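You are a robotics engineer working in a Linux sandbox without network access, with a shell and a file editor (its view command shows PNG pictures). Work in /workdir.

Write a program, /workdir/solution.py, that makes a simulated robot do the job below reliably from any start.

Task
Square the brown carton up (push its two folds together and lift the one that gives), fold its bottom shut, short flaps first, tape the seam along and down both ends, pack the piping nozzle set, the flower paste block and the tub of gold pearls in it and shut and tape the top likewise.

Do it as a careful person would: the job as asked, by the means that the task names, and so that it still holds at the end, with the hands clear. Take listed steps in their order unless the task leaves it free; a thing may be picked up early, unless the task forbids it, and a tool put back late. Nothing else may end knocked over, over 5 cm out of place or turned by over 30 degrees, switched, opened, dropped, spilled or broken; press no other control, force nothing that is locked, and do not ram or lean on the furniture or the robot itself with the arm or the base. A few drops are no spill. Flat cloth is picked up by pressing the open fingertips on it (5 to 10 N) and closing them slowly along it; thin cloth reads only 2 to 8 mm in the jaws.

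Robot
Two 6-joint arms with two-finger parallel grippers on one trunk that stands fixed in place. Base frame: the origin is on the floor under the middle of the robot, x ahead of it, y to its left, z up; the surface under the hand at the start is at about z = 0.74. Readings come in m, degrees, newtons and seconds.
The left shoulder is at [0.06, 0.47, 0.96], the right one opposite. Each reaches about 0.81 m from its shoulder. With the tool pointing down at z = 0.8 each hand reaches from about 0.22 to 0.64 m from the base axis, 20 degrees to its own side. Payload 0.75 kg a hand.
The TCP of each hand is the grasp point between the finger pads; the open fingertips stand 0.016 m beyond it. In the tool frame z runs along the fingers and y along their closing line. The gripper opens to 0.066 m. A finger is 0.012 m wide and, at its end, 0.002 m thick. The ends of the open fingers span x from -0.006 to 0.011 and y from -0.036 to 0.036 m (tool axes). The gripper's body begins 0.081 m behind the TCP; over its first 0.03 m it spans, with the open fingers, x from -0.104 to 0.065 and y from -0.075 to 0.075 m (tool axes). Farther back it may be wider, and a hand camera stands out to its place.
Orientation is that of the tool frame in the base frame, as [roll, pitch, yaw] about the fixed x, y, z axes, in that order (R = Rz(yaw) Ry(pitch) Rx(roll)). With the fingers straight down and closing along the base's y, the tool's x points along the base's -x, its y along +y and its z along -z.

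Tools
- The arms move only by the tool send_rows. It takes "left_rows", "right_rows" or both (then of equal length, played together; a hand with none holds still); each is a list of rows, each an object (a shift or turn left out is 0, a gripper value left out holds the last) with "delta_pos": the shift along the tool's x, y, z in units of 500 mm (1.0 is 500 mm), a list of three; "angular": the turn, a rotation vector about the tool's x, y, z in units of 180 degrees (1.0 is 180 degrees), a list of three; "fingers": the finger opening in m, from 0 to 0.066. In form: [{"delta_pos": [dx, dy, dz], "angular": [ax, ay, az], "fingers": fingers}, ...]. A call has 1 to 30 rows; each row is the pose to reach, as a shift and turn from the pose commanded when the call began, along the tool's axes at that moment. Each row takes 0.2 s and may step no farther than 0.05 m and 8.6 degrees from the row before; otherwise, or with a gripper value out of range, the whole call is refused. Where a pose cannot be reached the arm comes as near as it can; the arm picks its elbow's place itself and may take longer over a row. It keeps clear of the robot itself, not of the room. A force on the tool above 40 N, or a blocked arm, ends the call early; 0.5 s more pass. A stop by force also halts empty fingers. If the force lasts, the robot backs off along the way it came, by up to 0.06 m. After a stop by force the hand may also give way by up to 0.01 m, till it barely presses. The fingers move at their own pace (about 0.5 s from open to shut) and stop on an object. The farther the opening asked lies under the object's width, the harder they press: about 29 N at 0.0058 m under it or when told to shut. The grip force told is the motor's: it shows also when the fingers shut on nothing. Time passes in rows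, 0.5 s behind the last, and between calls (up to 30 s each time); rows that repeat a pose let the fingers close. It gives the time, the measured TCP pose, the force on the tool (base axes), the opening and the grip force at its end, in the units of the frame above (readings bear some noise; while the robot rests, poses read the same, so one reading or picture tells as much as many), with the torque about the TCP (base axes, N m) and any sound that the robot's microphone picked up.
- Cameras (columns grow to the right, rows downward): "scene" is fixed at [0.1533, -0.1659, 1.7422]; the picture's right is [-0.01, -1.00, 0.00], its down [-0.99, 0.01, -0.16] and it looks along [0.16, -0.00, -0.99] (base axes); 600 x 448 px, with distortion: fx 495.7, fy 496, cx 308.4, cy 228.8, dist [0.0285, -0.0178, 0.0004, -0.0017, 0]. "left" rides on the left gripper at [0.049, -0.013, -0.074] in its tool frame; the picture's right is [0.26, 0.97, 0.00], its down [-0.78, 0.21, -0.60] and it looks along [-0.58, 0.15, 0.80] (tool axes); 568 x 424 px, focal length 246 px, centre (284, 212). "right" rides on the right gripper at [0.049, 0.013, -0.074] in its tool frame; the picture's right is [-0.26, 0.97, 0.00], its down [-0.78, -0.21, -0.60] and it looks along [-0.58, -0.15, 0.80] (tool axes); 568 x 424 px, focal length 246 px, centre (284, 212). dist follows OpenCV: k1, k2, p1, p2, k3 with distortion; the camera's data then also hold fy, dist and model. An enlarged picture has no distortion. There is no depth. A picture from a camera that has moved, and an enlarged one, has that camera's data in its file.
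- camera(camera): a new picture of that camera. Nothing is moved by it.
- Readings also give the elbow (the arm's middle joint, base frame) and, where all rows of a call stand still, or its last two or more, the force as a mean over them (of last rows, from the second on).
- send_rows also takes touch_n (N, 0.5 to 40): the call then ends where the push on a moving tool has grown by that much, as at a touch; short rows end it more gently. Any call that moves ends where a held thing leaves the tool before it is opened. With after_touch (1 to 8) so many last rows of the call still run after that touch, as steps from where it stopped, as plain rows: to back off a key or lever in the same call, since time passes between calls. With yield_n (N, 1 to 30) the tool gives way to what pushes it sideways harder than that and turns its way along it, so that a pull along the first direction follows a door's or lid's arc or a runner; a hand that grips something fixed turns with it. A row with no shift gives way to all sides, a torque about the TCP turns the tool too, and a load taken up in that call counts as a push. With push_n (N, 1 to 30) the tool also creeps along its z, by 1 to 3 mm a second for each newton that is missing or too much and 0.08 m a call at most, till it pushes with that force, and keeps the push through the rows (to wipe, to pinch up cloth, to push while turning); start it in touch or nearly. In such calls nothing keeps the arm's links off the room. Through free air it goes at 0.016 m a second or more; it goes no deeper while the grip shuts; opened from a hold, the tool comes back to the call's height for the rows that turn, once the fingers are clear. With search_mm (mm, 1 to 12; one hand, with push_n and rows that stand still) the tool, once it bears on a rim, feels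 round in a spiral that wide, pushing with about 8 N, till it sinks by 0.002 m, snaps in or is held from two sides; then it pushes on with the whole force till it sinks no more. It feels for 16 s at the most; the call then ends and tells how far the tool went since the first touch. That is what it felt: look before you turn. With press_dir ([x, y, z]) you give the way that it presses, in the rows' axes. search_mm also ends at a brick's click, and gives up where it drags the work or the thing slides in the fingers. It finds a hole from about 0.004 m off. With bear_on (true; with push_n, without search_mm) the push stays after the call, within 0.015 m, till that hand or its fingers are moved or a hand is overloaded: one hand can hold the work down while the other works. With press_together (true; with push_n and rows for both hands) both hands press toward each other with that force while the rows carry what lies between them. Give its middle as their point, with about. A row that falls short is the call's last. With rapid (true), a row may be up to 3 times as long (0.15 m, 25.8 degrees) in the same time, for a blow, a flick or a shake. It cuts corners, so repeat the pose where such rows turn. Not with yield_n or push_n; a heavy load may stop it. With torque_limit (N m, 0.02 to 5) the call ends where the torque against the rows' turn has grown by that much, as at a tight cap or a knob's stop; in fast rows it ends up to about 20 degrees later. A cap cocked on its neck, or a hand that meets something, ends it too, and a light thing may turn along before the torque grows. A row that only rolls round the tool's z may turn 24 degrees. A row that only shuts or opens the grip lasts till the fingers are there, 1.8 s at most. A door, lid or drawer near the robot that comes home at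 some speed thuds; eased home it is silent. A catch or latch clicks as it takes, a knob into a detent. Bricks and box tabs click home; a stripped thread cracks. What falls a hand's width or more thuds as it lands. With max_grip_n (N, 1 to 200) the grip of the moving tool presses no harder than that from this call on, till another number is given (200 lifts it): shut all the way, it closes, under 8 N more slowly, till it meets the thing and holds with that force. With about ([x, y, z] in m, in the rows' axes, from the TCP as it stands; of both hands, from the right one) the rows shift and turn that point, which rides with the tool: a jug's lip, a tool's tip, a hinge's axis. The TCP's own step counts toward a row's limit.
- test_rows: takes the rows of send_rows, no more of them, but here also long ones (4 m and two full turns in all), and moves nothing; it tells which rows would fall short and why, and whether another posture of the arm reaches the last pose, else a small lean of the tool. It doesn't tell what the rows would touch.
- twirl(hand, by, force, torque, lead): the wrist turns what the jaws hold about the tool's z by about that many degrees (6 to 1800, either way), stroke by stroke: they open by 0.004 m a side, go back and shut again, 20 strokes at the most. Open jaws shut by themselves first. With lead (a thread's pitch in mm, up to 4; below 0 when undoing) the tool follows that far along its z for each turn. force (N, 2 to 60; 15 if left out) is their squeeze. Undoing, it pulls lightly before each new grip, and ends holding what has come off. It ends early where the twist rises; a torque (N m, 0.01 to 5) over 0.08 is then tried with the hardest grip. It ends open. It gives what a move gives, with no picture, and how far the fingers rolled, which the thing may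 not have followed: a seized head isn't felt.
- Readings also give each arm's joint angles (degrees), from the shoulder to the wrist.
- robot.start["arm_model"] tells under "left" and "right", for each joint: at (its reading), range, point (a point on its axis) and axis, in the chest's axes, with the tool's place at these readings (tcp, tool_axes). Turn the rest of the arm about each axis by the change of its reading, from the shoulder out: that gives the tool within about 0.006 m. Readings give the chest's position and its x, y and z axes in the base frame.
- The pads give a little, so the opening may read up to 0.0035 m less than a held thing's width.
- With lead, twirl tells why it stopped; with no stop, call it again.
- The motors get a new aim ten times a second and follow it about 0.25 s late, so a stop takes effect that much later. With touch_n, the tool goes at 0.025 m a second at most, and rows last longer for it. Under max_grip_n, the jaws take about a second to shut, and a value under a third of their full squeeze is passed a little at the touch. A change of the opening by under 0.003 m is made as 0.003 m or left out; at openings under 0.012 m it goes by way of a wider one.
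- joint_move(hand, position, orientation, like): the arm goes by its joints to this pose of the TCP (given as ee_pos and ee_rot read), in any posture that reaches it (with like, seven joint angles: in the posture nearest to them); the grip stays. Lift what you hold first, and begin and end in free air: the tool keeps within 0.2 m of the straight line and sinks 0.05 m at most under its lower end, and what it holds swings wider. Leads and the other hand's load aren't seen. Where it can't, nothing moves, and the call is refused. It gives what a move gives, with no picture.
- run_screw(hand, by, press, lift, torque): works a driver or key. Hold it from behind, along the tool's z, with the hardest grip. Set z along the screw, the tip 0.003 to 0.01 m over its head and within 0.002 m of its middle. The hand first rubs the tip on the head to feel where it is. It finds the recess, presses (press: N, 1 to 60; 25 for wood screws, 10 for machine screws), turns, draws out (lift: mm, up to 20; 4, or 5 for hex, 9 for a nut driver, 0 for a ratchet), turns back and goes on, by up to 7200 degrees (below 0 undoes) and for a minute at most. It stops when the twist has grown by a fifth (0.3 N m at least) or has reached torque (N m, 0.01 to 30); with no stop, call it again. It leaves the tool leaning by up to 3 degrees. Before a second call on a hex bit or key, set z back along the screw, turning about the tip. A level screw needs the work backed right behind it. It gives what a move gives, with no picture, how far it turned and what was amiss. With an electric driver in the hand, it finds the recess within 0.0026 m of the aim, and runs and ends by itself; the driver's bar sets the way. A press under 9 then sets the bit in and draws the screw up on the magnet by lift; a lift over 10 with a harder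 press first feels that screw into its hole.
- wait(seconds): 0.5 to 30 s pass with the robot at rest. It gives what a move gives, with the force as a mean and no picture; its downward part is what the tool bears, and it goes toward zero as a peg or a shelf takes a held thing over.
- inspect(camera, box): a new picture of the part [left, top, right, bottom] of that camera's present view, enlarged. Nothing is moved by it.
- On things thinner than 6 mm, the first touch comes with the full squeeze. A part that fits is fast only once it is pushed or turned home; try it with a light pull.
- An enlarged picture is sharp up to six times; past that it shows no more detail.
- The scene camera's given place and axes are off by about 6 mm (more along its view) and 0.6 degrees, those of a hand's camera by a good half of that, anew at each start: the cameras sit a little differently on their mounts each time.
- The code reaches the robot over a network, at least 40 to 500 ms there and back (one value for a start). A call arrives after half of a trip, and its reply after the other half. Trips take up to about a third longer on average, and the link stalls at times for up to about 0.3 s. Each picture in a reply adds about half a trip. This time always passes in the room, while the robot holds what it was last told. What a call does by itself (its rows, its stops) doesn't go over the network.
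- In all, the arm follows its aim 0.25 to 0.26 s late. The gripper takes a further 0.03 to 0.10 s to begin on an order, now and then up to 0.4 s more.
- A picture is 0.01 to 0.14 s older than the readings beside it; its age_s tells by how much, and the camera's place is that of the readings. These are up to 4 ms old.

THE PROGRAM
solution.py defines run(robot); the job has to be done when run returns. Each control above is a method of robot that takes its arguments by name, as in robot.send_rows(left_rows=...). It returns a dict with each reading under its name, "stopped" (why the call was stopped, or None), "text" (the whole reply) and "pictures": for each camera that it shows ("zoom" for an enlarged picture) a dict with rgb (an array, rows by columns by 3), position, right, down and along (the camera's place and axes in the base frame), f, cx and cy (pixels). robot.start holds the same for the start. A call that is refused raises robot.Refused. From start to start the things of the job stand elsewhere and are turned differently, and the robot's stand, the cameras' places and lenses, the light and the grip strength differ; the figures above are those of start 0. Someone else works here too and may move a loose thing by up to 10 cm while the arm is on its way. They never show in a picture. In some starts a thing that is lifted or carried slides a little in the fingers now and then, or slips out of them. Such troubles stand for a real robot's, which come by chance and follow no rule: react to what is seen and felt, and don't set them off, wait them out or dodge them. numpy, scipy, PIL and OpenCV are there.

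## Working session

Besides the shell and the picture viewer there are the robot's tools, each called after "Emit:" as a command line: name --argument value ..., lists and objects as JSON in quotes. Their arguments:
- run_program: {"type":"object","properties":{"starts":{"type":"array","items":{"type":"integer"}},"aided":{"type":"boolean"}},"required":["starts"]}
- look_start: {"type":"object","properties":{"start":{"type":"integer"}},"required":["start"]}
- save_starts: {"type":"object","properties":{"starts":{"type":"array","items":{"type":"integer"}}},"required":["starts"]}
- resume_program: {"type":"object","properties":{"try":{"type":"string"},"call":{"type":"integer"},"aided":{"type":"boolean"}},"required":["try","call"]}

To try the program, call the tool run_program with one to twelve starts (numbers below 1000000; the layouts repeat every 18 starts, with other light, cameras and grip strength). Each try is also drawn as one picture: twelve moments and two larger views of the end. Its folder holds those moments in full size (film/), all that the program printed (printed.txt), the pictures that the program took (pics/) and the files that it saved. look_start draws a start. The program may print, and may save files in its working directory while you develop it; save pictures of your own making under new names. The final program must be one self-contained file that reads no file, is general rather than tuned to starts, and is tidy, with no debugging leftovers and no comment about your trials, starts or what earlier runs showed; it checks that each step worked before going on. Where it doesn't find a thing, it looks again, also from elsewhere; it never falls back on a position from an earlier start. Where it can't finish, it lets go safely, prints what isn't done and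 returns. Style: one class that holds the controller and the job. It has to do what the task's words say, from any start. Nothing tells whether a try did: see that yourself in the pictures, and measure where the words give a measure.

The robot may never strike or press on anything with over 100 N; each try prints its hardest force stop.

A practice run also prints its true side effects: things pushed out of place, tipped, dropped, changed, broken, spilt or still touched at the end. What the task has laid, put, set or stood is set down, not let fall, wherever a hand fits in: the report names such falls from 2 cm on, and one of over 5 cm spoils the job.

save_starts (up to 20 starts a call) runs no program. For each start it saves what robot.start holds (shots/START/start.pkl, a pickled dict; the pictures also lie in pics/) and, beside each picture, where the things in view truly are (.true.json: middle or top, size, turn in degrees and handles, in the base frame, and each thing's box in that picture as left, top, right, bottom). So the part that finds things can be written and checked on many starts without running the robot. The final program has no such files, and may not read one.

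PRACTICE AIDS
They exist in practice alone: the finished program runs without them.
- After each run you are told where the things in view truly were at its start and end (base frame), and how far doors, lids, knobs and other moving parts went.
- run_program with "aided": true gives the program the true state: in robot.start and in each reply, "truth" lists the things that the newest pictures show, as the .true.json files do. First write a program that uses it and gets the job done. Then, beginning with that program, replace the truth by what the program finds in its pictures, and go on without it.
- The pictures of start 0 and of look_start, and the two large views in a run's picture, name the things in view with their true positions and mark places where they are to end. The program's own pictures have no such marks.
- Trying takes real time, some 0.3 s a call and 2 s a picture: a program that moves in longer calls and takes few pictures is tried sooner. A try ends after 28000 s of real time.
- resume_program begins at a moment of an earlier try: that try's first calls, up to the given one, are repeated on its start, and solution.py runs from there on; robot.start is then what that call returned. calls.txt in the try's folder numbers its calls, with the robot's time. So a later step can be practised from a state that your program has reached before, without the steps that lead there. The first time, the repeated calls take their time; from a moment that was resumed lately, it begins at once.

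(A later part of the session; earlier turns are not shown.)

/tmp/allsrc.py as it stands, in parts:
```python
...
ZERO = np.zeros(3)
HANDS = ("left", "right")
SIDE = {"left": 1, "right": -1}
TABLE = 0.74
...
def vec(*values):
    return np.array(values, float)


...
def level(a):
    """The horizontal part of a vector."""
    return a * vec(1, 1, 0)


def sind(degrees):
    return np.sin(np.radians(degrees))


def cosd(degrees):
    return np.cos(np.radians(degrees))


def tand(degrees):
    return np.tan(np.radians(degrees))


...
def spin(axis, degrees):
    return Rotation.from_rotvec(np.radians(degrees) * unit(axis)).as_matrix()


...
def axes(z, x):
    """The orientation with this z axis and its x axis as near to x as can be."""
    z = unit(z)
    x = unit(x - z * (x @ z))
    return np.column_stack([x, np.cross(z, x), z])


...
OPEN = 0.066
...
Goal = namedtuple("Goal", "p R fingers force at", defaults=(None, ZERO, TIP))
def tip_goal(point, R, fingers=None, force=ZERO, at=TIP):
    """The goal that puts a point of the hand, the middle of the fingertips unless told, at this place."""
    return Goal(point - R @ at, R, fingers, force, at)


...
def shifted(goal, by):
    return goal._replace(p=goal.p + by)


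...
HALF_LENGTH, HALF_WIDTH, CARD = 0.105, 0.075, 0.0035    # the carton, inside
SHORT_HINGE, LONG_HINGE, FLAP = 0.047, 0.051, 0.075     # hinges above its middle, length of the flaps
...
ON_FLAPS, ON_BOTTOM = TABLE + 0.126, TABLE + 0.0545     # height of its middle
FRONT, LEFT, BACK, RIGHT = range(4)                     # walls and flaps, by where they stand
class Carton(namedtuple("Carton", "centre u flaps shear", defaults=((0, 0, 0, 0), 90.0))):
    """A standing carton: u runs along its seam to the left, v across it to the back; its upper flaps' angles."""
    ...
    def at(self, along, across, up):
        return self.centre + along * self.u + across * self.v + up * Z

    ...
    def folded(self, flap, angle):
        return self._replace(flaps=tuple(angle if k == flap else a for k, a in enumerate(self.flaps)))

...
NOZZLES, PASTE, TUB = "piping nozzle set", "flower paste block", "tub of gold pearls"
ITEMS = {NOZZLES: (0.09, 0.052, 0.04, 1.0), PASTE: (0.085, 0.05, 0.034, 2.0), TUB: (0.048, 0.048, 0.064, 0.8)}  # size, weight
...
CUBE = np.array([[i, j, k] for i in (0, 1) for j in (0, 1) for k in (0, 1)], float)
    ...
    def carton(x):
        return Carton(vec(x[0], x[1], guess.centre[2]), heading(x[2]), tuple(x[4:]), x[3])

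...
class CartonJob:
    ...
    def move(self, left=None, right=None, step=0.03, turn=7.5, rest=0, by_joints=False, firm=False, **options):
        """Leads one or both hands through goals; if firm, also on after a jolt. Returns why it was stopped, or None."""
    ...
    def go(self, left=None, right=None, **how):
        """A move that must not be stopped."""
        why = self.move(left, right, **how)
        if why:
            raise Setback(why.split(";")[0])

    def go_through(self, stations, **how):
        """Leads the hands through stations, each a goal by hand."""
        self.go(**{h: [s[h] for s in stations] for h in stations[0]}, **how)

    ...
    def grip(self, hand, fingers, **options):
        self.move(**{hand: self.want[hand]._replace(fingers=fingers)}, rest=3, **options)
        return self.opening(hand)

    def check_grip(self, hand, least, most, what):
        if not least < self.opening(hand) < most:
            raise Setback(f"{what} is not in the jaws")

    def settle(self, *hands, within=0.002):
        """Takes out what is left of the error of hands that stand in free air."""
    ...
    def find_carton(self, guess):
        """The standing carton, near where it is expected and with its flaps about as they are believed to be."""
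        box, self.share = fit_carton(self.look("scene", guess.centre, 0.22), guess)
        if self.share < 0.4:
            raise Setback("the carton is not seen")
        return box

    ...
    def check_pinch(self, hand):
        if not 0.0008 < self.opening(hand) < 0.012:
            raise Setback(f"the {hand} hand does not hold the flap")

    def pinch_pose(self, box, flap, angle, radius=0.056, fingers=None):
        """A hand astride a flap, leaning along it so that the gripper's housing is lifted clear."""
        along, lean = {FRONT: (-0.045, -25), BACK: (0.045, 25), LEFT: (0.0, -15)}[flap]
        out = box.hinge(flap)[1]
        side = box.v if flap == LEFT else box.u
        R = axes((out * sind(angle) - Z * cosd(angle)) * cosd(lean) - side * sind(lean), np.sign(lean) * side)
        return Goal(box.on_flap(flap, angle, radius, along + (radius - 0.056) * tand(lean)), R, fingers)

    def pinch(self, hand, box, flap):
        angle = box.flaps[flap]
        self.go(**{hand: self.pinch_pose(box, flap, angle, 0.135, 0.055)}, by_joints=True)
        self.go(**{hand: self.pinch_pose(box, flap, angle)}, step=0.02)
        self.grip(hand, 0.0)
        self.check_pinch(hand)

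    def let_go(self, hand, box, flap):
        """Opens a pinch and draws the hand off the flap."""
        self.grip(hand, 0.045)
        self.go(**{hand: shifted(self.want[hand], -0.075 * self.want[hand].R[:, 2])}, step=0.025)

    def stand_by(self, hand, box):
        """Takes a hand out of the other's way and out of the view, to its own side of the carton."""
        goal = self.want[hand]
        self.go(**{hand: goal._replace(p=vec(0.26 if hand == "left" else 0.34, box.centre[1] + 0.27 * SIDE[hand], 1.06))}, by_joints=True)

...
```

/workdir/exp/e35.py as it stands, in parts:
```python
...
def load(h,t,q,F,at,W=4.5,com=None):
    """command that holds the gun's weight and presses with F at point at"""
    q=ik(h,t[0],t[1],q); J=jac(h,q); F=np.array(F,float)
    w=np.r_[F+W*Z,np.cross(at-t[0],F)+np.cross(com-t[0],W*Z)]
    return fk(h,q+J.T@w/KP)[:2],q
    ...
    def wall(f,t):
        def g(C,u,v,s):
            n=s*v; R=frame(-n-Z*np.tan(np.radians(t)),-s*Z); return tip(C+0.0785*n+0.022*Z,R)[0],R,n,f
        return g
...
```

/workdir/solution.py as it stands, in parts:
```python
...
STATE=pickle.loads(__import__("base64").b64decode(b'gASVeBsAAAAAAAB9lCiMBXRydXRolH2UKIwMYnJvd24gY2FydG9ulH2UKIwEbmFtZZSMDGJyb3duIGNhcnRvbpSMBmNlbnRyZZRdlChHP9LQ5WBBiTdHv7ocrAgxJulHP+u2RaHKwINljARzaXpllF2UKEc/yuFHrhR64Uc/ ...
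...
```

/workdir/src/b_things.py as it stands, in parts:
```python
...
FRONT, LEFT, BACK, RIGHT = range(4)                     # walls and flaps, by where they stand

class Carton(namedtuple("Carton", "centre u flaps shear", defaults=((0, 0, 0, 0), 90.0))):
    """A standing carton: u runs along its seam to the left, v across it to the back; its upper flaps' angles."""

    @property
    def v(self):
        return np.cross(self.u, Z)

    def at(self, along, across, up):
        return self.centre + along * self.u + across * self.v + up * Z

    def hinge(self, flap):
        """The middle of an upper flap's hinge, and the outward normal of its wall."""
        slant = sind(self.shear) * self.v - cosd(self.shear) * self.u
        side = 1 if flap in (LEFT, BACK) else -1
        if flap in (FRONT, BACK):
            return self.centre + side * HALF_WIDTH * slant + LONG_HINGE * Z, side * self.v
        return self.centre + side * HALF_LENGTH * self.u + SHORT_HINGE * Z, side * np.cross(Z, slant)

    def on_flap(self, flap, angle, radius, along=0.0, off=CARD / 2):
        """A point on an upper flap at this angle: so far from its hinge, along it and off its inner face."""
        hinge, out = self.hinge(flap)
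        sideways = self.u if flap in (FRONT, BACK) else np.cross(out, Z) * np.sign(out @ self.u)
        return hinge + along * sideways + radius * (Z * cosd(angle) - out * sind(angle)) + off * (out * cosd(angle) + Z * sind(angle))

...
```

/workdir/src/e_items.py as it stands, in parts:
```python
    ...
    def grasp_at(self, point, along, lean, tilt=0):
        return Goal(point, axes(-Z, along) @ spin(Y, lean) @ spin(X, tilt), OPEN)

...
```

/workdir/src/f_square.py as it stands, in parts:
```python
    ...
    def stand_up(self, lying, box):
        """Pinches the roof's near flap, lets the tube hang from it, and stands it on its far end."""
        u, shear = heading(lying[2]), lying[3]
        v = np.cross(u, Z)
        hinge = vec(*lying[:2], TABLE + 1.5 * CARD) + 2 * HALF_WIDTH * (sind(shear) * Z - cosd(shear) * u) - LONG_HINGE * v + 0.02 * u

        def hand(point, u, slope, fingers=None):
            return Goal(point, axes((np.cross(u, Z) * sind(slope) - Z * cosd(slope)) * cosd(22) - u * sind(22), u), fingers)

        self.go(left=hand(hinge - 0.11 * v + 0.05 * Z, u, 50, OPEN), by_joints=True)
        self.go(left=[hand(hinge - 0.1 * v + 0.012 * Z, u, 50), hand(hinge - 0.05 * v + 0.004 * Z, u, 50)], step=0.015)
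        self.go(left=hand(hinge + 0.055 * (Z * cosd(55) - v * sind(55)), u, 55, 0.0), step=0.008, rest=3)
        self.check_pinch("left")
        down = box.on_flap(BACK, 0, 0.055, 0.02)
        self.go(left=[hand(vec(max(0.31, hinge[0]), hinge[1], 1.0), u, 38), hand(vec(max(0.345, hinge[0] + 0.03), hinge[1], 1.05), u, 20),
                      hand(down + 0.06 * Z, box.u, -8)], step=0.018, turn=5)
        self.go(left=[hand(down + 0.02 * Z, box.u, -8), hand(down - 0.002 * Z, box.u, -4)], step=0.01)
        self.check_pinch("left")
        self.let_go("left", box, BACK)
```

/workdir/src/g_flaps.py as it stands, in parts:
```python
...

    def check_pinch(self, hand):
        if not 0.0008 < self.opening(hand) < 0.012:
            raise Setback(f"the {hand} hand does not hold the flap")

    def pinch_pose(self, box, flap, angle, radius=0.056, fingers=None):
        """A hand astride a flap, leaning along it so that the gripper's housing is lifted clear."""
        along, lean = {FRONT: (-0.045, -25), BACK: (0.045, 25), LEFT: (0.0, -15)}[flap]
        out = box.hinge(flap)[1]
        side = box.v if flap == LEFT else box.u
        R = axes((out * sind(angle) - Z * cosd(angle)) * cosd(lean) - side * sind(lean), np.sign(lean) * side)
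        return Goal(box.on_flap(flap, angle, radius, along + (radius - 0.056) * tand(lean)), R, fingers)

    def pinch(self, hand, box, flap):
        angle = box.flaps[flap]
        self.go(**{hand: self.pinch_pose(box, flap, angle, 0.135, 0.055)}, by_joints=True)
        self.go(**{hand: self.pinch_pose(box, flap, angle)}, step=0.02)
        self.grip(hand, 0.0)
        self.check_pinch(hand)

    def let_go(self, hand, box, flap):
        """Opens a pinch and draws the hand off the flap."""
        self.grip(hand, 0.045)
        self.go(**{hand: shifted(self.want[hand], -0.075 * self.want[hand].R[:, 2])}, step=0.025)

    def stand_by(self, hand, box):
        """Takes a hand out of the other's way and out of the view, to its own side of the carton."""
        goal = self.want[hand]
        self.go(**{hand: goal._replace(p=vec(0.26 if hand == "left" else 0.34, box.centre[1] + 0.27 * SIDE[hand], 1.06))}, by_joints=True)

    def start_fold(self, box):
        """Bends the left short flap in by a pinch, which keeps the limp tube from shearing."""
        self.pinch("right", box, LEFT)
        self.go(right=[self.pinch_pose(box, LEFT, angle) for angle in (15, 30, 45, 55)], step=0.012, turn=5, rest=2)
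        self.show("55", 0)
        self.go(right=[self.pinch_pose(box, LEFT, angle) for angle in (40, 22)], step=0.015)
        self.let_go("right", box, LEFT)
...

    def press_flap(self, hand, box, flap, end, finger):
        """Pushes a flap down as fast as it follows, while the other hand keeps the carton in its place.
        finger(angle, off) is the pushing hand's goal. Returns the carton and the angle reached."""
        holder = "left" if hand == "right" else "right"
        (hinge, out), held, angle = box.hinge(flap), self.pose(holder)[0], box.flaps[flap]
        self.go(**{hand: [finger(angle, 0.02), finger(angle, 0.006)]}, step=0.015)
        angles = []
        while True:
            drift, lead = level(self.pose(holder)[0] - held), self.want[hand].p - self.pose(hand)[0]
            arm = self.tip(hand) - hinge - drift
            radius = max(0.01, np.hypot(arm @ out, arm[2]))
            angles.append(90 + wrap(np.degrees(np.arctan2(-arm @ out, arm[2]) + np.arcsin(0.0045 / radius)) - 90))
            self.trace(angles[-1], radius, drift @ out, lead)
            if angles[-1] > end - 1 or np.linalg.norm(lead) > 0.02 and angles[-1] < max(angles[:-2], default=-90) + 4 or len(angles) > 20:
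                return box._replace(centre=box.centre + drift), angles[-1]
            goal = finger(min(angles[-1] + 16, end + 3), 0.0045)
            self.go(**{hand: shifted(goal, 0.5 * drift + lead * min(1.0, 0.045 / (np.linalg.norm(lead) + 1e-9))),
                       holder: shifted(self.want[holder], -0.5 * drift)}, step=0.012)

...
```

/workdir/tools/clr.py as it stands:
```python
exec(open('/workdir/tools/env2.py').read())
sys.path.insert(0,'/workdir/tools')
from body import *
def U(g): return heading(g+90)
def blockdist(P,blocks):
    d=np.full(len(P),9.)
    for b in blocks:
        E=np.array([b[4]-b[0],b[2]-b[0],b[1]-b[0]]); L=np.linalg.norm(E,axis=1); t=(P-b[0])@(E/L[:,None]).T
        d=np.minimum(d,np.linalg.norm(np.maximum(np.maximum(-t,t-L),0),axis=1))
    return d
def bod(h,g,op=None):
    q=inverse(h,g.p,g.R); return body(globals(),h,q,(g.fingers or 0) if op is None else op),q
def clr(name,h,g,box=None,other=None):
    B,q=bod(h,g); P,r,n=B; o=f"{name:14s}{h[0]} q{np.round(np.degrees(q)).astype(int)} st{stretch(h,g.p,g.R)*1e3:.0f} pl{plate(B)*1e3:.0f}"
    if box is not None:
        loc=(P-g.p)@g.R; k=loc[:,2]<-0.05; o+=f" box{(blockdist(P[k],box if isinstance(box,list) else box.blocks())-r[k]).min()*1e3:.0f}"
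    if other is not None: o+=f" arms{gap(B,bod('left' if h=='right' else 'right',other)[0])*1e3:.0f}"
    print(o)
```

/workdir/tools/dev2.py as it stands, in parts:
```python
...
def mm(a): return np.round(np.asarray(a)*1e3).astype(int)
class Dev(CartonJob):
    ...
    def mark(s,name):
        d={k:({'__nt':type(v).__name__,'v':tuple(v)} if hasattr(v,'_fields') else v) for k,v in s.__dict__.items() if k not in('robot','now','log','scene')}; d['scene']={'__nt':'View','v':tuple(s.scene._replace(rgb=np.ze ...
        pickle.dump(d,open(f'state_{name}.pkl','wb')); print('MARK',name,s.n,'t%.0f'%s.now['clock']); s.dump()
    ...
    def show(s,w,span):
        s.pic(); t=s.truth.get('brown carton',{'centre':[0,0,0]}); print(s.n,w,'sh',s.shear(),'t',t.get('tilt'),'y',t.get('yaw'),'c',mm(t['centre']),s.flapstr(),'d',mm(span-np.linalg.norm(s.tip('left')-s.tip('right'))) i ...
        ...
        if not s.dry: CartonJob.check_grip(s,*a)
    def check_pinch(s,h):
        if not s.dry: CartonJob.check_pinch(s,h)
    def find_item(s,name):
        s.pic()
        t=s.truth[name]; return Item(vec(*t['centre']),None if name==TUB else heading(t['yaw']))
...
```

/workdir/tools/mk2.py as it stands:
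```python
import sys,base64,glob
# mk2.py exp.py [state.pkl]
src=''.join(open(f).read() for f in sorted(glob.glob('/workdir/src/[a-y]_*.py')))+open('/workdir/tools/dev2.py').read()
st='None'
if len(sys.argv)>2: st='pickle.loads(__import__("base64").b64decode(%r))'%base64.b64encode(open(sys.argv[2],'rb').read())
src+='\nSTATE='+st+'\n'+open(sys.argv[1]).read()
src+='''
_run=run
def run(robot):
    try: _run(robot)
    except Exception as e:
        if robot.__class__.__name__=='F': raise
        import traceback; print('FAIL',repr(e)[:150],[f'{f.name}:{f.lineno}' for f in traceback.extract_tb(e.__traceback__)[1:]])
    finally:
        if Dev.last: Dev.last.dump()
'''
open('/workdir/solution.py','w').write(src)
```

```bash
cd /workdir
cat > src/i_turn.py <<'E'

    # ------------------------------------------------------------ moving the carton

    def on_walls(self, box, height, gap=0.002, force=0.0, tilt=0, roll=0, fingers=None):
        """Both hands' fingertips at this height on the middles of the long walls."""
        return {h: tip_goal(level(box.centre) + height * Z + s * (HALF_WIDTH + CARD + gap) * box.v,
                            axes(-s * box.v * cosd(tilt) - Z * sind(tilt), spin(box.v, roll) @ box.u), fingers, -s * force * box.v)
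                for h, s in SIDE.items()}

    def carry(self, box, to):
        """Takes the carton, bottom up, between the fingertips and sets it down elsewhere."""
        def hands(box, up, gap, force=0.0):
            return self.on_walls(box, box.centre[2] + up, gap, force, 45, fingers=0.0)

        self.go(**hands(box, 0.12, 0.05), by_joints=True)
        self.go_through([hands(box, 0.033, 0.04), hands(box, 0.033, 0.012)])
        self.go(**hands(box, 0.033, 0.002, 7), step=0.006)
        self.go_through([hands(box, 0.048, 0.002, 7), hands(to, 0.048, 0.002, 7), hands(to, 0.031, 0.002, 7)], step=0.012, turn=4)
        self.go_through([hands(to, 0.031, 0.002), hands(to, 0.033, 0.04), hands(to, 0.06, 0.09)], step=0.015)

    def turn_over(self, box):
        """Lifts the carton between the fingertips, rolls it end over end and stands it on its bottom."""
        grasp, aloft = TABLE + 0.1, TABLE + 0.178
        landed = TABLE + (ON_FLAPS - grasp) + (ON_BOTTOM - TABLE)
        self.go_through([self.on_walls(box, grasp + 0.01, 0.035, fingers=0.03), self.on_walls(box, grasp, 0.012)], step=0.02)
        self.settle(*HANDS)
        self.go(**self.on_walls(box, grasp, force=8), step=0.006)
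        self.go(**self.on_walls(box, aloft, force=8), step=0.015)
        self.show("lift", 0)
        self.go_through([self.on_walls(box, aloft, force=8, roll=roll) for roll in range(10, 181, 10)], turn=5)
        self.show("rolled", 0)
        self.go(**self.on_walls(box, landed + 0.02, 0.005, 8, 15, 180), step=0.015)
        self.go(**self.on_walls(box, landed - 0.004, 0.005, 8, 15, 180), step=0.006)
        self.go_through([self.on_walls(box, height, gap, 0, tilt, 180) for height, gap, tilt in (
            (landed - 0.002, 0.006, 15), (landed + 0.005, 0.04, 20), (landed + 0.15, 0.08, 35))], step=0.018)
        return Carton(level(box.centre) + ON_BOTTOM * Z, box.u)

    def spread_flaps(self, box, to):
        """Carries the open carton by its long flaps to its place, and bends them out to make room for the hand."""
        def hands(box, angle, up=0.0):
            return {h: shifted(self.pinch_pose(box, flap, angle), up * Z) for h, flap in (("left", BACK), ("right", FRONT))}

        self.pinch("left", box, BACK)
        self.pinch("right", box, FRONT)
        self.go_through([hands(box, 0, 0.012), hands(to, 0, 0.012), hands(to, 0)], step=0.014, turn=4)
        self.go_through([hands(to, angle) for angle in range(-14, -71, -14)], step=0.012, turn=5, rest=5)
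        self.show("spread", 0)
        self.go_through([hands(to, angle) for angle in (-55, -42, -30)], step=0.012, turn=5)
        for h, flap in (("right", FRONT), ("left", BACK)):
            self.let_go(h, to, flap)
        return to.folded(FRONT, -30).folded(BACK, -30)
E
cat >> src/e_items.py <<'E'

    def pack(self, name, box, side):
        """Sets a thing down in the carton: in the middle (side 0), or towards one end, tilted to keep the gripper off that wall."""
        (length, width, height, weight), item = ITEMS[name], self.find_item(name)
        grasp = self.grasp_at(vec(-0.012 * abs(side), 0, height - 0.002), X, -22)

        def hand(foot, R, fingers=None):
            return Goal(foot + R @ grasp.p, R @ grasp.R, fingers)

        def inside(up, share):
            R, edge = spin(box.v, 24 * side * share) @ axes(Z, box.v), side * width / 2
            pivot = box.at(0.062 * side * share - edge, -0.018 if side else -0.03, up - LONG_HINGE + CARD)
            return hand(pivot + R @ (edge * Y), R)

        along = Y if item.along is None else item.along * np.sign(item.along[1])
        hold = hand(level(item.centre) + TABLE * Z, axes(Z, along), OPEN)
        self.go(left=shifted(hold, 0.1 * Z), by_joints=True)
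        self.go(left=shifted(hold, 0.035 * Z), rest=1)
        self.settle("left")
        self.go(left=hold, step=0.012)
        self.grip("left", 0.0)
        self.check_grip("left", width - 0.006, width + 0.004, f"the {name}")
        self.load["left"] = (weight, ZERO)
        way_in = [shifted(inside(0.2, 0), 0.01 * box.v), inside(0.12, 0), inside(0.07, 0.1), inside(0.035, 0.65), inside(0.012, 1)]
        self.go(left=shifted(hold._replace(fingers=None), 0.2 * Z), step=0.02)
        self.go(left=way_in[0], step=0.025, rest=1)
        self.settle("left")
        self.go(left=way_in[1:], step=0.012, turn=4, rest=1)
        self.show("in", 0)
        self.go(left=inside(-0.001, 1), step=0.005)
        self.check_grip("left", width - 0.006, width + 0.004, f"the {name}")
        self.load["left"] = (0.0, ZERO)
        self.grip("left", OPEN)
        self.go(left=way_in[::-1], step=0.018)
E
cat > /tmp/t.py <<'E'
exec(open('/workdir/tools/clr.py').read())
J=CartonJob.__new__(CartonJob)
box=Carton(vec(.335,-.03,ON_BOTTOM),U(50),(-30,0,-30,0))
for name,side in((NOZZLES,1),(PASTE,-1),(TUB,0)):
    length,width,height,weight=ITEMS[name]; grasp=J.grasp_at(vec(-0.012*abs(side),0,height-0.002),X,-22)
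    def hand(foot,R,fingers=None): return Goal(foot+R@grasp.p,R@grasp.R,fingers)
    def inside(up,share):
        R,edge=spin(box.v,24*side*share)@axes(Z,box.v),side*width/2
        pivot=box.at(0.062*side*share-edge,-0.018 if side else -0.03,up-LONG_HINGE+CARD)
        C=pivot+((CUBE-[.5,.5,0])*vec(length,width,height)+edge*Y)@R.T
        return hand(pivot+R@(edge*Y),R,OPEN),(C-box.centre)@np.array([box.u,box.v,Z]).T
    for a in((0.2,0),(0.16,0),(0.12,0),(0.095,0.05),(0.07,0.1),(0.05,0.4),(0.035,0.65),(0.012,1),(0,1)):
        g,C=inside(*a); print(mm(C.min(0)),mm(C.max(0)),end=' '); clr(name[:5]+str(a),'left',g,box)
for gam,c in((88,vec(.335,.03,ON_BOTTOM)),(50,box.centre)):
  for a in(0,-70):
    bx=Carton(c,U(gam)); l,r=J.pinch_pose(bx,BACK,a),J.pinch_pose(bx,FRONT,a); clr(f'pinch{gam},{a}','left',l,None,r); clr('','right',r)
E
python3 /tmp/t.py
```

```text
[-26 -63 153] [ 26  27 193] pipin(0.2, 0) l q[ 57  47  34  21  93 -71] st594 pl155 box122
[-26 -63 113] [ 26  27 153] pipin(0.16, 0)l q[ 57  45  44  21  84 -74] st581 pl129 box86
[-26 -63  73] [ 26  27 113] pipin(0.12, 0)l q[ 57  46  50  22  78 -77] st571 pl112 box56
[-24 -63  47] [29 27 89] pipin(0.095, 0.05)l q[ 57  48  52  22  76 -78] st567 pl105 box37
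[-21 -63  22] [32 27 65] pipin(0.07, 0.1)l q[ 57  49  54  23  74 -79] st565 pl99 box28
[ -8 -63   3] [50 27 51] pipin(0.05, 0.4)l q[ 57  53  50  24  80 -77] st572 pl90 box23
[  4 -63 -12] [64 27 40] pipin(0.035, 0.65)l q[ 56  57  47  26  86 -75] st577 pl83 box19
[ 20 -63 -35] [84 27 22] pipin(0.012, 1)l q[ 56  63  41  28  93 -72] st586 pl71 box15
[ 20 -63 -47] [84 27 10] pipin(0, 1)   l q[ 56  64  41  28  92 -72] st586 pl71 box9
[-25 -60 153] [ 25  25 187] flowe(0.2, 0) l q[ 57  46  36  21  91 -71] st592 pl151 box116
[-25 -60 113] [ 25  25 147] flowe(0.16, 0)l q[ 57  46  45  21  83 -75] st580 pl126 box81
[-25 -60  73] [ 25  25 107] flowe(0.12, 0)l q[ 57  46  51  22  77 -77] st570 pl110 box51
[-28 -61  47] [23 25 83] flowe(0.095, 0.05)l q[ 57  47  54  22  72 -79] st563 pl109 box34
[-31 -60  22] [20 25 59] flowe(0.07, 0.1)l q[ 57  48  57  22  67 -81] st558 pl98 box28
[-49 -60   3] [ 6 25 44] flowe(0.05, 0.4)l q[ 57  48  62  22  56 -85] st548 pl99 box22
[-63 -61 -12] [-6 25 34] flowe(0.035, 0.65)l q[ 57  48  66  23  47 -88] st539 pl98 box18
[-83 -61 -35] [-23  25  16] flowe(0.012, 1)l q[ 58  49  70  25  35 -94] st529 pl93 box12
[-83 -61 -47] [-23  25   4] flowe(0, 1)   l q[ 58  50  70  26  34 -95] st529 pl89 box7
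[-24 -54 153] [ 24  -6 217] tub o(0.2, 0) l q[ 57  51  22  21 100 -68] st603 pl149 box144
[-24 -54 113] [ 24  -6 177] tub o(0.16, 0)l q[ 57  46  39  21  89 -72] st589 pl144 box107
[-24 -54  73] [ 24  -6 137] tub o(0.12, 0)l q[ 57  46  47  21  81 -75] st577 pl121 box73
[-24 -54  47] [ 24  -6 111] tub o(0.095, 0.05)l q[ 57  46  51  22  77 -77] st571 pl111 box55
[-24 -54  22] [24 -6 87] tub o(0.07, 0.1)l q[ 57  47  53  22  74 -78] st566 pl107 box37
[-24 -54   3] [24 -6 66] tub o(0.05, 0.4)l q[ 57  48  55  22  71 -79] st562 pl101 box30
[-24 -54 -12] [24 -6 52] tub o(0.035, 0.65)l q[ 57  49  56  23  69 -80] st560 pl95 box30
[-24 -54 -35] [24 -6 28] tub o(0.012, 1)l q[ 57  51  57  23  67 -81] st558 pl90 box23
[-24 -54 -47] [24 -6 16] tub o(0, 1)   l q[ 57  52  58  23  65 -82] st557 pl89 box19
pinch88,0     l q[ 68  14 107 -29  52  82] st407 pl77 arms81
              r q[  46   55   35   19  106 -129] st593 pl136
pinch88,-70   l q[ 41  20 151 154  64 -95] st211 pl33 arms239
              r q[ 27  41  98  79  75 142] st442 pl141
pinch50,0     l q[ 58  20  98 -12  39  26] st440 pl117 arms81
              r q[  43   23   93   27   70 -108] st458 pl138
pinch50,-70   l q[ 27  37 105  89  68 -59] st415 pl160 arms239
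              r q[ 35  21 148 136  63 107] st226 pl23
```

```bash
cd /workdir && python3 - <<'E'
s=open('src/i_turn.py').read()
a=s.index('    def spread_flaps')
s=s[:a]+'''    def by_flaps(self, box, angle, up=0.0):
        return {h: shifted(self.pinch_pose(box, flap, angle), up * Z) for h, flap in (("left", BACK), ("right", FRONT))}

    def carry_open(self, box, to):
        """Pinches both long flaps, sets them upright and carries the open carton by them. The hands keep their hold."""
        self.pinch("left", box, BACK)
        self.pinch("right", box, FRONT)
        self.go(**self.by_flaps(box, 0), step=0.012, turn=5)
        self.go_through([self.by_flaps(box, 0, 0.014), self.by_flaps(to, 0, 0.014), self.by_flaps(to, 0)], step=0.014, turn=4)
        for h in HANDS:
            self.check_pinch(h)
        return to

    def spread_flaps(self, box):
        """Bends the two held flaps out, to make room for the packing hand, and lets go of them."""
        self.go_through([self.by_flaps(box, angle) for angle in range(-14, -71, -14)], step=0.012, turn=5, rest=5)
        self.show("spread", 0)
        self.go_through([self.by_flaps(box, angle) for angle in (-55, -42, -30)], step=0.012, turn=5)
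        for h, flap in (("right", FRONT), ("left", BACK)):
            self.let_go(h, box, flap)
        return box.folded(FRONT, -30).folded(BACK, -30)
'''
open('src/i_turn.py','w').write(s)
E
cat > x/g7.py <<'E'
def run(robot):
    b=Dev(robot,STATE); cx=0.335; box=b.find_carton(Carton(vec(.345,-.033,ON_FLAPS),U(57),(90,)*4))
    to=Carton(vec(cx+0.005,-0.01,ON_FLAPS),U(85),(90,)*4); b.carry(box,to); box=b.find_carton(to); b.mark('k')
    box=b.turn_over(box)
    for h in HANDS: b.stand_by(h,box)
    box=b.find_carton(box); b.mark('l')
    box=b.spread_flaps(b.carry_open(box,Carton(vec(cx,0.05,ON_BOTTOM),U(50))))
    for h in HANDS: b.stand_by(h,box)
    box=b.find_carton(box); b.mark('m')
    for name,side in((NOZZLES,1),(PASTE,-1),(TUB,0)):
        b.pack(name,box,side); b.stand_by('left',box); box=b.find_carton(box)
        t=b.truth[name]; print(name,mm(np.array([box.u,box.v,Z])@(vec(*t['centre'])-box.centre)),t['yaw'],t['tilt'])
    b.mark('n')
E
cat tools/dry2.py | head -60; python3 tools/mk2.py x/g7.py runs/053_start10/state_j.pkl && python3 tools/dry2.py runs/053_start10 319 | tail -20
```

```text
"""dry run of solution.py (new core). usage: dry2.py runs/X callno [v] | dry2.py start N [v]"""
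import sys,pickle,runpy,numpy as np,os,json,glob
sys.path.insert(0,'/workdir/tools')
from body import *
from scipy.spatial.transform import Rotation as Rot
QLO=np.radians([-175,-104,2,-172,-105,-172]); QHI=np.radians([175,70,178,172,126,172])
G=runpy.run_path('/workdir/solution.py'); ST=G.get('STATE'); n=int(sys.argv[2]); fk,ik=G['forward'],G['inverse']
if sys.argv[1]=='start':
    last={k:v for k,v in pickle.load(open(f'/workdir/shots/{n}/start.pkl','rb')).items() if k!='pictures'}
    last['truth']=[t for f in glob.glob(f'/workdir/shots/{n}/pics/*.true.json') for t in json.load(open(f))['things']]; n=0
else:
    log=[l for l in pickle.load(open(sys.argv[1]+'/log.pkl','rb')) if l[1] not in('camera','inspect')]; last=([l for l in log if l[0]<=n] or log[:1])[-1][3]
LF=next((t for t in (list(ST['truth'].values()) if ST else last.get('truth',[])) if t['name']=='carton leaflet'),None)
os.makedirs('/tmp/dry',exist_ok=True); os.chdir('/tmp/dry')
PICS=pickle.load(open(f'/workdir/shots/{sys.argv[2] if sys.argv[1]=="start" else 0}/start.pkl','rb'))['pictures']
class F:
    class Refused(Exception): pass
    def __init__(s):
        s.d=dict(last); s.d['truth']=list(ST['truth'].values()) if ST else last.get('truth',[])
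        s.c={h:((ST.get('cmd') or ST['sent'])[h] if ST and ST["n"]==n else (np.array(last[h+'_ee_pos']),Rot.from_euler('xyz',last[h+'_ee_rot'],degrees=True).as_matrix())) for h in('left','right')}
        s.q={h:np.radians(np.delete(last[h+'_joint angles'],2)) for h in s.c}; s.k=n; s.t=0; s.start=s.out()
    def out(s):
        for h in s.c:
            s.d[h+'_ee_pos']=list(s.c[h][0]); s.d[h+'_ee_rot']=list(Rot.from_matrix(s.c[h][1]).as_euler('xyz',degrees=True)); s.d[h+'_joint angles']=list(np.insert(np.degrees(s.q[h]),2,0))
        c=dict(rgb=np.zeros((448,600,3),np.uint8),position=np.array([.15,-.16,1.74]),right=np.array([0,-1.,0]),down=np.array([-.99,0,-.16]),along=np.array([.16,0,-.99]),f=495,cx=300,cy=224)
        return dict(s.d,clock=s.t,stopped=None,text='',pictures=dict(PICS,zoom=PICS['scene']))
    def send_rows(s,**kw):
        s.k+=1; S=dict(s.c); N=max(len(kw.get(h+'_rows') or []) for h in s.c); bad={}
        def note(k,v): bad[k]=min(bad.get(k,1e9),v)
        assert N<=30
        for i in range(N):
            for h in s.c:
                if not kw.get(h+'_rows'): continue
                r=kw[h+'_rows'][i]; p0,R0=S[h]
                p=p0+R0@np.array(r.get('delta_pos',[0,0,0]))*.5; R=R0@Rot.from_rotvec(np.array(r.get('angular',[0,0,0]))*np.pi).as_matrix()
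                assert np.linalg.norm(p-s.c[h][0])<=.05 and np.degrees(Rot.from_matrix(R.T@s.c[h][1]).magnitude())<=8.6
                s.c[h]=(p,R); q=ik(h,p,R,s.q[h])
                if 'fingers' in r: s.d[h+'_opening']=r['fingers']
                if q[2]<np.radians(46): note(h[0]+' q3',np.degrees(q[2]))
                if abs(q[4])<np.radians(10): note(h[0]+' q5',abs(np.degrees(q[4])))
                for j in np.where((q<QLO)|(q>QHI))[0]: note(h[0]+' LIMIT q%d'%(j+1),-abs(np.degrees(q[j])))
                if np.abs(q-s.q[h]).max()>0.45: note(h[0]+' jump',-np.degrees(np.abs(q-s.q[h]).max()))
                s.q[h]=q
            if i%2==0 or i==N-1:
                B={h:body(G,h,s.q[h],s.d[h+'_opening']) for h in s.c}; g=gap(B['left'],B['right'])
                if g<0.02: note('arms',g*1e3)
                for h in s.c:
                    if plate(B[h])<0.012: note(h[0]+' plate',plate(B[h])*1e3)
                    P=B[h][0]
                    if LF is not None:
                        a=np.radians(LF['yaw']+90); d=P[:,:2]-LF['centre'][:2]; x=d@[np.cos(a),np.sin(a)]; y=d@[-np.sin(a),np.cos(a)]
                        g=np.maximum(np.maximum((-0.097+(P[:,2]-0.74)*0.73-x)*0.8,np.abs(y)-0.21),P[:,2]-1.005)-B[h][1]
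                        if g.min()<0.025: note(h[0]+' leaflet',g.min()*1e3)
                    z=(B[h][0][:,2]-B[h][1]).min()-0.74
                    if z<-0.005 or (B[h][0][:B[h][2]-60,2].min()<0.748): note(h[0]+' table',z*1e3)
        if bad: print('>>>',s.k,[f'{f.name}:{f.lineno}' for f in __import__('traceback').extract_stack() if 'solution' in f.filename and f.name not in('run','call','play','move','go','go_through','attempt')][-1:],{k:round(v) for k,v in bad.items()},file=sys.stderr if len(sys.argv)<4 else sys.stdout)
        s.t+=0.8+0.2*N
        return s.out()
    def joint_move(s,hand,position,orientation,like=None):
        s.k+=1; s.t+=3; s.c[hand]=(np.array(position),Rot.from_euler('xyz',orientation,degrees=True).as_matrix()); s.q[hand]=ik(hand,*s.c[hand]); return s.out()
dry ok, calls to 402 sim s 187>>> 321 ['carry:1202'] {'r q5': 1, 'r jump': -81}
>>> 322 ['carry:1203'] {'r q5': 1}
>>> 323 ['carry:1204'] {'r q5': 3, 'r jump': -44}
>>> 336 ['stand_by:1019'] {'l LIMIT q6': -172}
>>> 343 ['pinch:1006'] {'r q3': 34}
>>> 344 ['pinch:1006'] {'r q3': 22}
>>> 345 ['pinch:1007'] {'r q3': 35}
>>> 349 ['spread_flaps:1239'] {'r LIMIT q6': -251}
>>> 351 ['spread_flaps:1241'] {'r LIMIT q6': -243}
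```

```bash
cd /workdir && python3 - <<'E'
s=open('src/b_things.py').read()
s=s.replace('''

class Carton(''','''
# How a hand pinches a flap: how far from its middle, and leaning how much along it towards its camera's side.
Pinch = namedtuple("Pinch", "hand flap along lean")
HOLD_FRONT, HOLD_BACK = Pinch("right", FRONT, -0.045, -25), Pinch("left", BACK, 0.045, 25)
BEND_LEFT, BEND_FRONT = Pinch("right", LEFT, 0.0, -15), Pinch("right", FRONT, -0.04, 8)


class Carton(''',1)
open('src/b_things.py','w').write(s)
s=open('src/g_flaps.py').read()
a=s.index('    def check_pinch'); b=s.index('    def press_flap')
s=s[:a]+'''    def check_pinch(self, hand):
        self.check_grip(hand, 0.0008, 0.012, "the flap")

    def pinch_pose(self, box, pinch, angle, radius=0.056, fingers=None):
        """A hand astride a flap that stands at this angle."""
        out, side = box.hinge(pinch.flap)[1], box.v if pinch.flap == LEFT else box.u
        R = axes((out * sind(angle) - Z * cosd(angle)) * cosd(pinch.lean) - side * sind(pinch.lean), np.sign(pinch.lean) * side)
        return Goal(box.on_flap(pinch.flap, angle, radius, pinch.along + (radius - 0.056) * tand(pinch.lean)), R, fingers)

    def pinch(self, box, pinch):
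        hand, angle = pinch.hand, box.flaps[pinch.flap]
        self.go(**{hand: self.pinch_pose(box, pinch, angle, 0.135, 0.055)}, by_joints=True)
        self.go(**{hand: self.pinch_pose(box, pinch, angle)}, step=0.02)
        self.grip(hand, 0.0)
        self.check_pinch(hand)

    def let_go(self, *hands):
        """Opens pinches and draws the hands off the flaps."""
        self.move(**{h: self.want[h]._replace(fingers=0.045) for h in hands}, rest=3)
        self.go(**{h: shifted(self.want[h], -0.075 * self.want[h].R[:, 2]) for h in hands}, step=0.025)

    def stand_by(self, box, *hands):
        """Takes hands out of the way and out of the view, each to its own side of the carton."""
        self.go(**{h: Goal(vec(0.26 if h == "left" else 0.34, box.centre[1] + 0.29 * SIDE[h], 1.07), axes(-Z, -X - SIDE[h] * Y))
                   for h in hands}, by_joints=True)

    def start_fold(self, box):
        """Bends the left short flap in by a pinch, which keeps the limp tube from shearing."""
        self.pinch(box, BEND_LEFT)
        self.go(right=[self.pinch_pose(box, BEND_LEFT, angle) for angle in (15, 30, 45, 55)], step=0.012, turn=5, rest=2)
        self.go(right=[self.pinch_pose(box, BEND_LEFT, angle) for angle in (40, 22)], step=0.015)
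        self.let_go("right")
        return box.folded(LEFT, 22)

'''+s[b:]
open('src/g_flaps.py','w').write(s)
s=open('src/f_square.py').read()
s=s.replace('self.let_go("left", box, BACK)','self.let_go("left")')
open('src/f_square.py','w').write(s)
s=open('src/i_turn.py').read()
a=s.index('    def by_flaps')
s=s[:a]+'''    def by_flaps(self, box, pinches, angle, up=0.0):
        return {pinch.hand: shifted(self.pinch_pose(box, pinch, angle), up * Z) for pinch in pinches}

    def carry_open(self, box, to, pinches):
        """Pinches both long flaps, sets them upright and carries the open carton by them. The hands keep their hold."""
        for pinch in pinches:
            self.pinch(box, pinch)
        self.go(**self.by_flaps(box, pinches, 0), step=0.012, turn=5)
        self.go_through([self.by_flaps(place, pinches, 0, up) for place, up in ((box, 0.014), (to, 0.014), (to, 0))], step=0.014, turn=4)
        for h in HANDS:
            self.check_pinch(h)

    def open_out(self, box, to):
        """Carries the carton to where it is packed, and bends its long flaps out to make room for the hand."""
        pinches = HOLD_BACK, BEND_FRONT
        self.carry_open(box, to, pinches)
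        self.go_through([self.by_flaps(to, pinches, angle) for angle in range(-14, -71, -14)], step=0.012, turn=5, rest=5)
        self.show("spread", 0)
        self.go_through([self.by_flaps(to, pinches, angle) for angle in (-55, -42, -30)], step=0.012, turn=5)
        self.let_go(*HANDS)
        return to.folded(FRONT, -30).folded(BACK, -30)
'''
s=s.replace("gap, force, 45, fingers=0.0)","gap, force, 58, fingers=0.0)")
open('src/i_turn.py','w').write(s)
s=open('tools/dev2.py').read()
s=s.replace('''    def check_pinch(s,h):
        if not s.dry: CartonJob.check_pinch(s,h)
''','')
open('tools/dev2.py','w').write(s)
E
cat > x/g7.py <<'E'
def run(robot):
    b=Dev(robot,STATE); cx=0.335; box=b.find_carton(Carton(vec(.345,-.033,ON_FLAPS),U(57),(90,)*4))
    to=Carton(vec(cx+0.005,-0.01,ON_FLAPS),U(85),(90,)*4); b.carry(box,to); box=b.find_carton(to); b.mark('k')
    box=b.turn_over(box); b.stand_by(box,*HANDS); box=b.find_carton(box); b.mark('l')
    box=b.open_out(box,Carton(vec(cx,0.05,ON_BOTTOM),U(50))); b.stand_by(box,*HANDS); box=b.find_carton(box); b.mark('m')
    for name,side in((NOZZLES,1),(PASTE,-1),(TUB,0)):
        b.pack(name,box,side); b.stand_by(box,'left'); box=b.find_carton(box)
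        t=b.truth[name]; print(name,mm(np.array([box.u,box.v,Z])@(vec(*t['centre'])-box.centre)),t['yaw'],t['tilt'])
    b.mark('n')
E
python3 tools/mk2.py x/g7.py runs/053_start10/state_j.pkl && python3 tools/dry2.py runs/053_start10 319 | tail -20
cat > /tmp/t.py <<'E'
exec(open('/workdir/tools/clr.py').read())
J=CartonJob.__new__(CartonJob)
for cx in(.335,.375):
  for gam in(40,50,60,85):
    bx=Carton(vec(cx,-.03,ON_FLAPS),U(gam),(90,)*4); g=J.on_walls(bx,0.899,0.002,0,58,fingers=0.0); clr(f'{cx} {gam}','right',g['right'],bx,g['left']); clr('','left',g['left'],bx)
E
python3 /tmp/t.py
```

```text
dry ok, calls to 395 sim s 182
0.335 40      r q[ 68   6 119 -30  30 141] st359 pl75 box62 arms128
              l q[ 41  50  44  32  91 -10] st581 pl149 box62
0.335 50      r q[ 62   4 121 -16  24 115] st349 pl78 box62 arms128
              l q[41 41 62 33 79 -6] st548 pl175 box62
0.335 60      r q[ 56   4 122   5  23  82] st347 pl88 box62 arms128
              l q[42 34 75 34 68  0] st516 pl193 box62
0.335 85      r q[ 43   9 114  36  37  23] st378 pl137 box62 arms128
              l q[46 20 98 34 45 20] st442 pl152 box62
0.375 40      r q[ 62   9 115 -24  29 130] st375 pl85 box62 arms127
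              l q[ 39  63  21  32 102  -6] st611 pl115 box60
0.375 50      r q[ 56   7 117  -8  24 103] st368 pl96 box62 arms128
              l q[39 49 46 32 86 -4] st578 pl153 box62
0.375 60      r q[ 51   8 116  12  25  72] st369 pl114 box62 arms128
              l q[39 40 63 33 74  0] st545 pl177 box62
0.375 85      r q[ 39  14 107  35  41  21] st407 pl166 box62 arms128
              l q[42 25 90 33 50 19] st470 pl183 box62>>> 345 ['open_out:1241'] {'r LIMIT q6': -254, 'r plate': 4}
>>> 347 ['open_out:1243'] {'r LIMIT q6': -247, 'r plate': 7}
```

```bash
cd /workdir && python3 - <<'E'
s=open('src/b_things.py').read()
s=s.replace('''BEND_LEFT, BEND_FRONT = Pinch("right", LEFT, 0.0, -15), Pinch("right", FRONT, -0.04, 8)''','''BEND_FRONT, BEND_BACK = Pinch("right", FRONT, -0.04, 8), Pinch("left", BACK, 0.045, 8)
BEND_LEFT = Pinch("right", LEFT, 0.0, -15)''')
open('src/b_things.py','w').write(s)
s=open('src/i_turn.py').read()
a=s.index('    def by_flaps')
s=s[:a]+'''    def by_flaps(self, box, pinches, angle, up=0.0):
        return {pinch.hand: shifted(self.pinch_pose(box, pinch, angle), up * Z) for pinch in pinches}

    def carry_open(self, box, to, pinches, angles):
        """Pinches both long flaps, bends them through these angles and carries the open carton by them."""
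        for pinch in pinches:
            self.pinch(box, pinch)
        self.go_through([self.by_flaps(box, pinches, angle) for angle in angles], step=0.012, turn=5)
        self.go_through([self.by_flaps(place, pinches, angles[-1], up) for place, up in ((box, 0.014), (to, 0.014), (to, 0))],
                        step=0.014, turn=4)
        for h in HANDS:
            self.check_pinch(h)
        return to.folded(FRONT, angles[-1]).folded(BACK, angles[-1])
'''
s=s.replace('''    def on_walls(self, box, height, gap=0.002, force=0.0, tilt=0, roll=0, fingers=None):
        """Both hands' fingertips at this height on the middles of the long walls."""
        return {h: tip_goal(level(box.centre) + height * Z + s * (HALF_WIDTH + CARD + gap) * box.v,
                            axes(-s * box.v * cosd(tilt) - Z * sind(tilt), spin(box.v, roll) @ box.u), fingers, -s * force * box.v)
                for h, s in SIDE.items()}
''','''    def on_walls(self, box, height, gap=0.002, force=0.0, tilts=(0, 0), roll=0, fingers=None):
        """Both hands' fingertips at this height on the middles of the long walls."""
        return {h: tip_goal(level(box.centre) + height * Z + s * (HALF_WIDTH + CARD + gap) * box.v,
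                            axes(-s * box.v * cosd(tilt) - Z * sind(tilt), spin(box.v, roll) @ box.u), fingers, -s * force * box.v)
                for (h, s), tilt in zip(SIDE.items(), tilts)}
''')
s=s.replace("gap, force, 58, fingers=0.0)","gap, force, (42, 58), fingers=0.0)").replace("8, 15, 180)","8, (15, 15), 180)").replace("gap, 0, tilt, 180)","gap, 0, (tilt, tilt), 180)")
open('src/i_turn.py','w').write(s)
s=open('x/g7.py').read()
s=s.replace("box=b.open_out(box,Carton(vec(cx,0.05,ON_BOTTOM),U(50)));","box=b.carry_open(box,Carton(vec(cx,0.05,ON_BOTTOM),U(50)),(BEND_BACK,BEND_FRONT),(-15,-30,-45,-58,-70,-70,-58,-45,-30)); b.let_go(*HANDS);")
open('x/g7.py','w').write(s)
E
python3 tools/mk2.py x/g7.py runs/053_start10/state_j.pkl && python3 tools/dry2.py runs/053_start10 319 | tail -20
```

```text
dry ok, calls to 392 sim s 178
```

Emit:
resume_program --try "053_start10" --call 319 --aided true

```text
start 10: the program ran to its end; ended at 818 s after 78 calls; force stops 0; side effects: none; picture: runs/054_start10/film.png
truly, at the start (base frame, m): brown carton middle [0.352, -0.018, 0.742], turned -100.0 degrees; piping nozzle set middle [0.284, 0.248, 0.76], turned 39.0 degrees; brown carton inside top [0.308, -0.01, 0.818], turned -100.0 degrees; flower paste block middle [0.398, 0.242, 0.757], turned -127.0 degrees; tub of gold pearls middle [0.494, 0.216, 0.772], turned -70.0 degrees; brown carton left wall middle [0.357, 0.012, 0.748], turned to 2.0 degrees (shut 90.0, open 0.0); brown carton left bottom flap middle [0.274, 0.027, 0.748], turned to 0.0 degrees (shut 90.0, open 0.0); brown carton left top flap middle [0.441, -0.004, 0.748], turned to 0.0 degrees (shut 90.0, open 0.0); brown carton front bottom flap middle [0.264,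 -0.001, 0.742], turned to 0.0 degrees (shut 90.0, open 0.0); brown carton front top flap middle [0.439, -0.034, 0.742], turned to 0.0 degrees (shut 90.0, open 0.0); brown carton back wall middle [0.324, -0.165, 0.751], turned to 178.0 degrees (shut 90.0, open 0.0); brown carton back bottom flap middle [0.237, -0.149, 0.751], turned to 0.0 degrees (shut 90.0, open 0.0); brown carton back top flap middle [0.412, -0.181, 0.751], turned to 0.0 degrees (shut 90.0, open 0.0); carton leaflet middle [0.708, -0.068, 0.873], turned -92.0 degrees; red tape gun middle [0.389, -0.362, 0.769], turned 20.0 degrees
truly, at the end (base frame, m): brown carton middle [0.279, -0.009, 0.792], turned 140.0 degrees; piping nozzle set middle [0.275, 0.075, 0.767], turned 49.0 degrees; flower paste block middle [0.367, 0.004, 0.764], turned -129.0 degrees; tub of gold pearls middle [0.316, 0.035, 0.776], turned -109.0 degrees; brown carton right top flap middle [0.248, 0.117, 0.877], turned to 0.0 degrees (shut 90.0, open 0.0); brown carton front top flap middle [0.267, -0.024, 0.876], turned to -29.7 degrees (shut 90.0, open 0.0); brown carton left top flap middle [0.411, -0.021, 0.877], turned to 0.0 degrees (shut 90.0, open 0.0); brown carton back top flap middle [0.393, 0.121, 0.876], turned to -30.4 degrees (shut 90.0, open 0.0); red tape gun middle [0.421, -0.358, 0.769], turned 41.0 degrees; brown carton right wall middle [0.248, 0.118, 0.792], turned to 91.0 degrees (shut 90.0, open 0.0); brown carton left wall middle [0.411, -0.021, 0.792], turned to 91.0 degrees (shut 90.0, open 0.0); brown carton back wall middle [0.38, 0.106, 0.792], turned to 89.0 degrees (shut 90.0, open 0.0); brown carton right bottom flap middle [0.277, 0.092, 0.745], turned to 89.7 degrees (shut 90.0, open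 0.0); brown carton left bottom flap middle [0.383, 0.005, 0.745], turned to 89.7 degrees (shut 90.0, open 0.0); brown carton front bottom flap middle [0.304, 0.02, 0.742], turned to 90.0 degrees (shut 90.0, open 0.0); brown carton back bottom flap middle [0.356, 0.077, 0.742], turned to 90.0 degrees (shut 90.0, open 0.0)
truly, parts that move: brown carton left wall turns from 90 (shut) to 0 (open) degrees: 2 at the start, 2 to 91.4 on the way, 91 at the end; brown carton left bottom flap turns from 90 (shut) to 0 (open) degrees: 0 at the start, 0 to 90.1 on the way, 89.7 at the end; brown carton left top flap turns from 90 (shut) to 0 (open) degrees: 0 at the start, 0 to 0 on the way, 0 at the end; brown carton front bottom flap turns from 90 (shut) to 0 (open) degrees: 0 at the start, 0 to 90.4 on the way, 90 at the end; brown carton front top flap turns from 90 (shut) to 0 (open) degrees: 0 at the start, -30.7 to 2.3 on the way, -29.7 at the end; brown carton back wall turns from 90 (shut) to 0 (open) degrees: 178 at the start, 88.6 to 178 on the way, 89 at the end; brown carton back bottom flap turns from 90 (shut) to 0 (open) degrees: 0 at the start, 0 to 90.3 on the way, 90 at the end; brown carton back top flap turns from 90 (shut) to 0 (open) degrees: 0 at the start, -30.7 to 1.1 on the way, -30.4 at the end
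320 box [306  -5] g57 err [2 5 0] 0.5 sh91/91 [90 90 90 90] s0.95 BB90 FB90 LB90 RB92
326 box [343 -10] g82 err [2 5 0] 0.7 sh91/91 [90 90 90 90] s0.79 BB90 FB90 LB90 RB92
MARK k 326 t665
331 lift sh 91.0 t 90 y -9.0 c [334 -90 943] BB90 FB90 LB90 RB92 d  Le[-5 -3 -3] Re[-2  4 -1]
334 rolled sh 91.0 t 90 y 174.0 c [324 -90 894] BB90 FB90 LB90 RB90 d  Le[-4 -3 -2] Re[-2  3 -1]
339 box [337  -7] g85 err [3 6 2] 0.5 sh89/91 [1 0 2 1] s1.10 BB90 FB90 RB90
MARK l 339 t692
351 box [332  55] g50 err [2 7 2] 0.6 sh89/91 [-31   1 -30   0] s0.83 BT-30 FB90 FT-30 LB90 RB90
MARK m 351 t718
362 in sh 91.0 t 90 y 140.0 c [279  -9 792] BB90 BT-30 FB90 FT-30 LB90 RB90 d  Le[ 1 -2  2] Re[-1  0  5]
367 box [332  55] g50 err [2 7 2] 0.6 sh89/91 [-31   1 -30   0] s0.79 BT-30 FB90 FT-30 LB90 RB90
piping nozzle set [ 56 -21 -27] 49.0 0
376 in sh 91.0 t 90 y 140.0 c [279  -9 792] BB90 BT-30 FB90 FT-30 LB90 RB90 d  Le[ 2 -3  3] Re[-1  0  6]
381 box [332  55] g50 err [2 7 2] 0.6 sh89/91 [-31   1 -30   0] s0.80 BT-30 FB90 FT-30 LB90 RB90
flower paste block [-60 -17 -30] -129.0 0
392 in sh 91.0 t 90 y 140.0 c [279  -9 792] BB90 BT-30 FB90 FT-30 LB90 RB90 d  Le[2 1 1] Re[-1 -1  7]
397 box [332  55] g50 err [2 7 2] 0.7 sh89/91 [-31   1 -30   0] s0.78 BB90 BT-30 FB90 FT-30 LB90 RB90
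tub of gold pearls [ -1 -26 -18] -109.0 0
MARK n 397 t818
```

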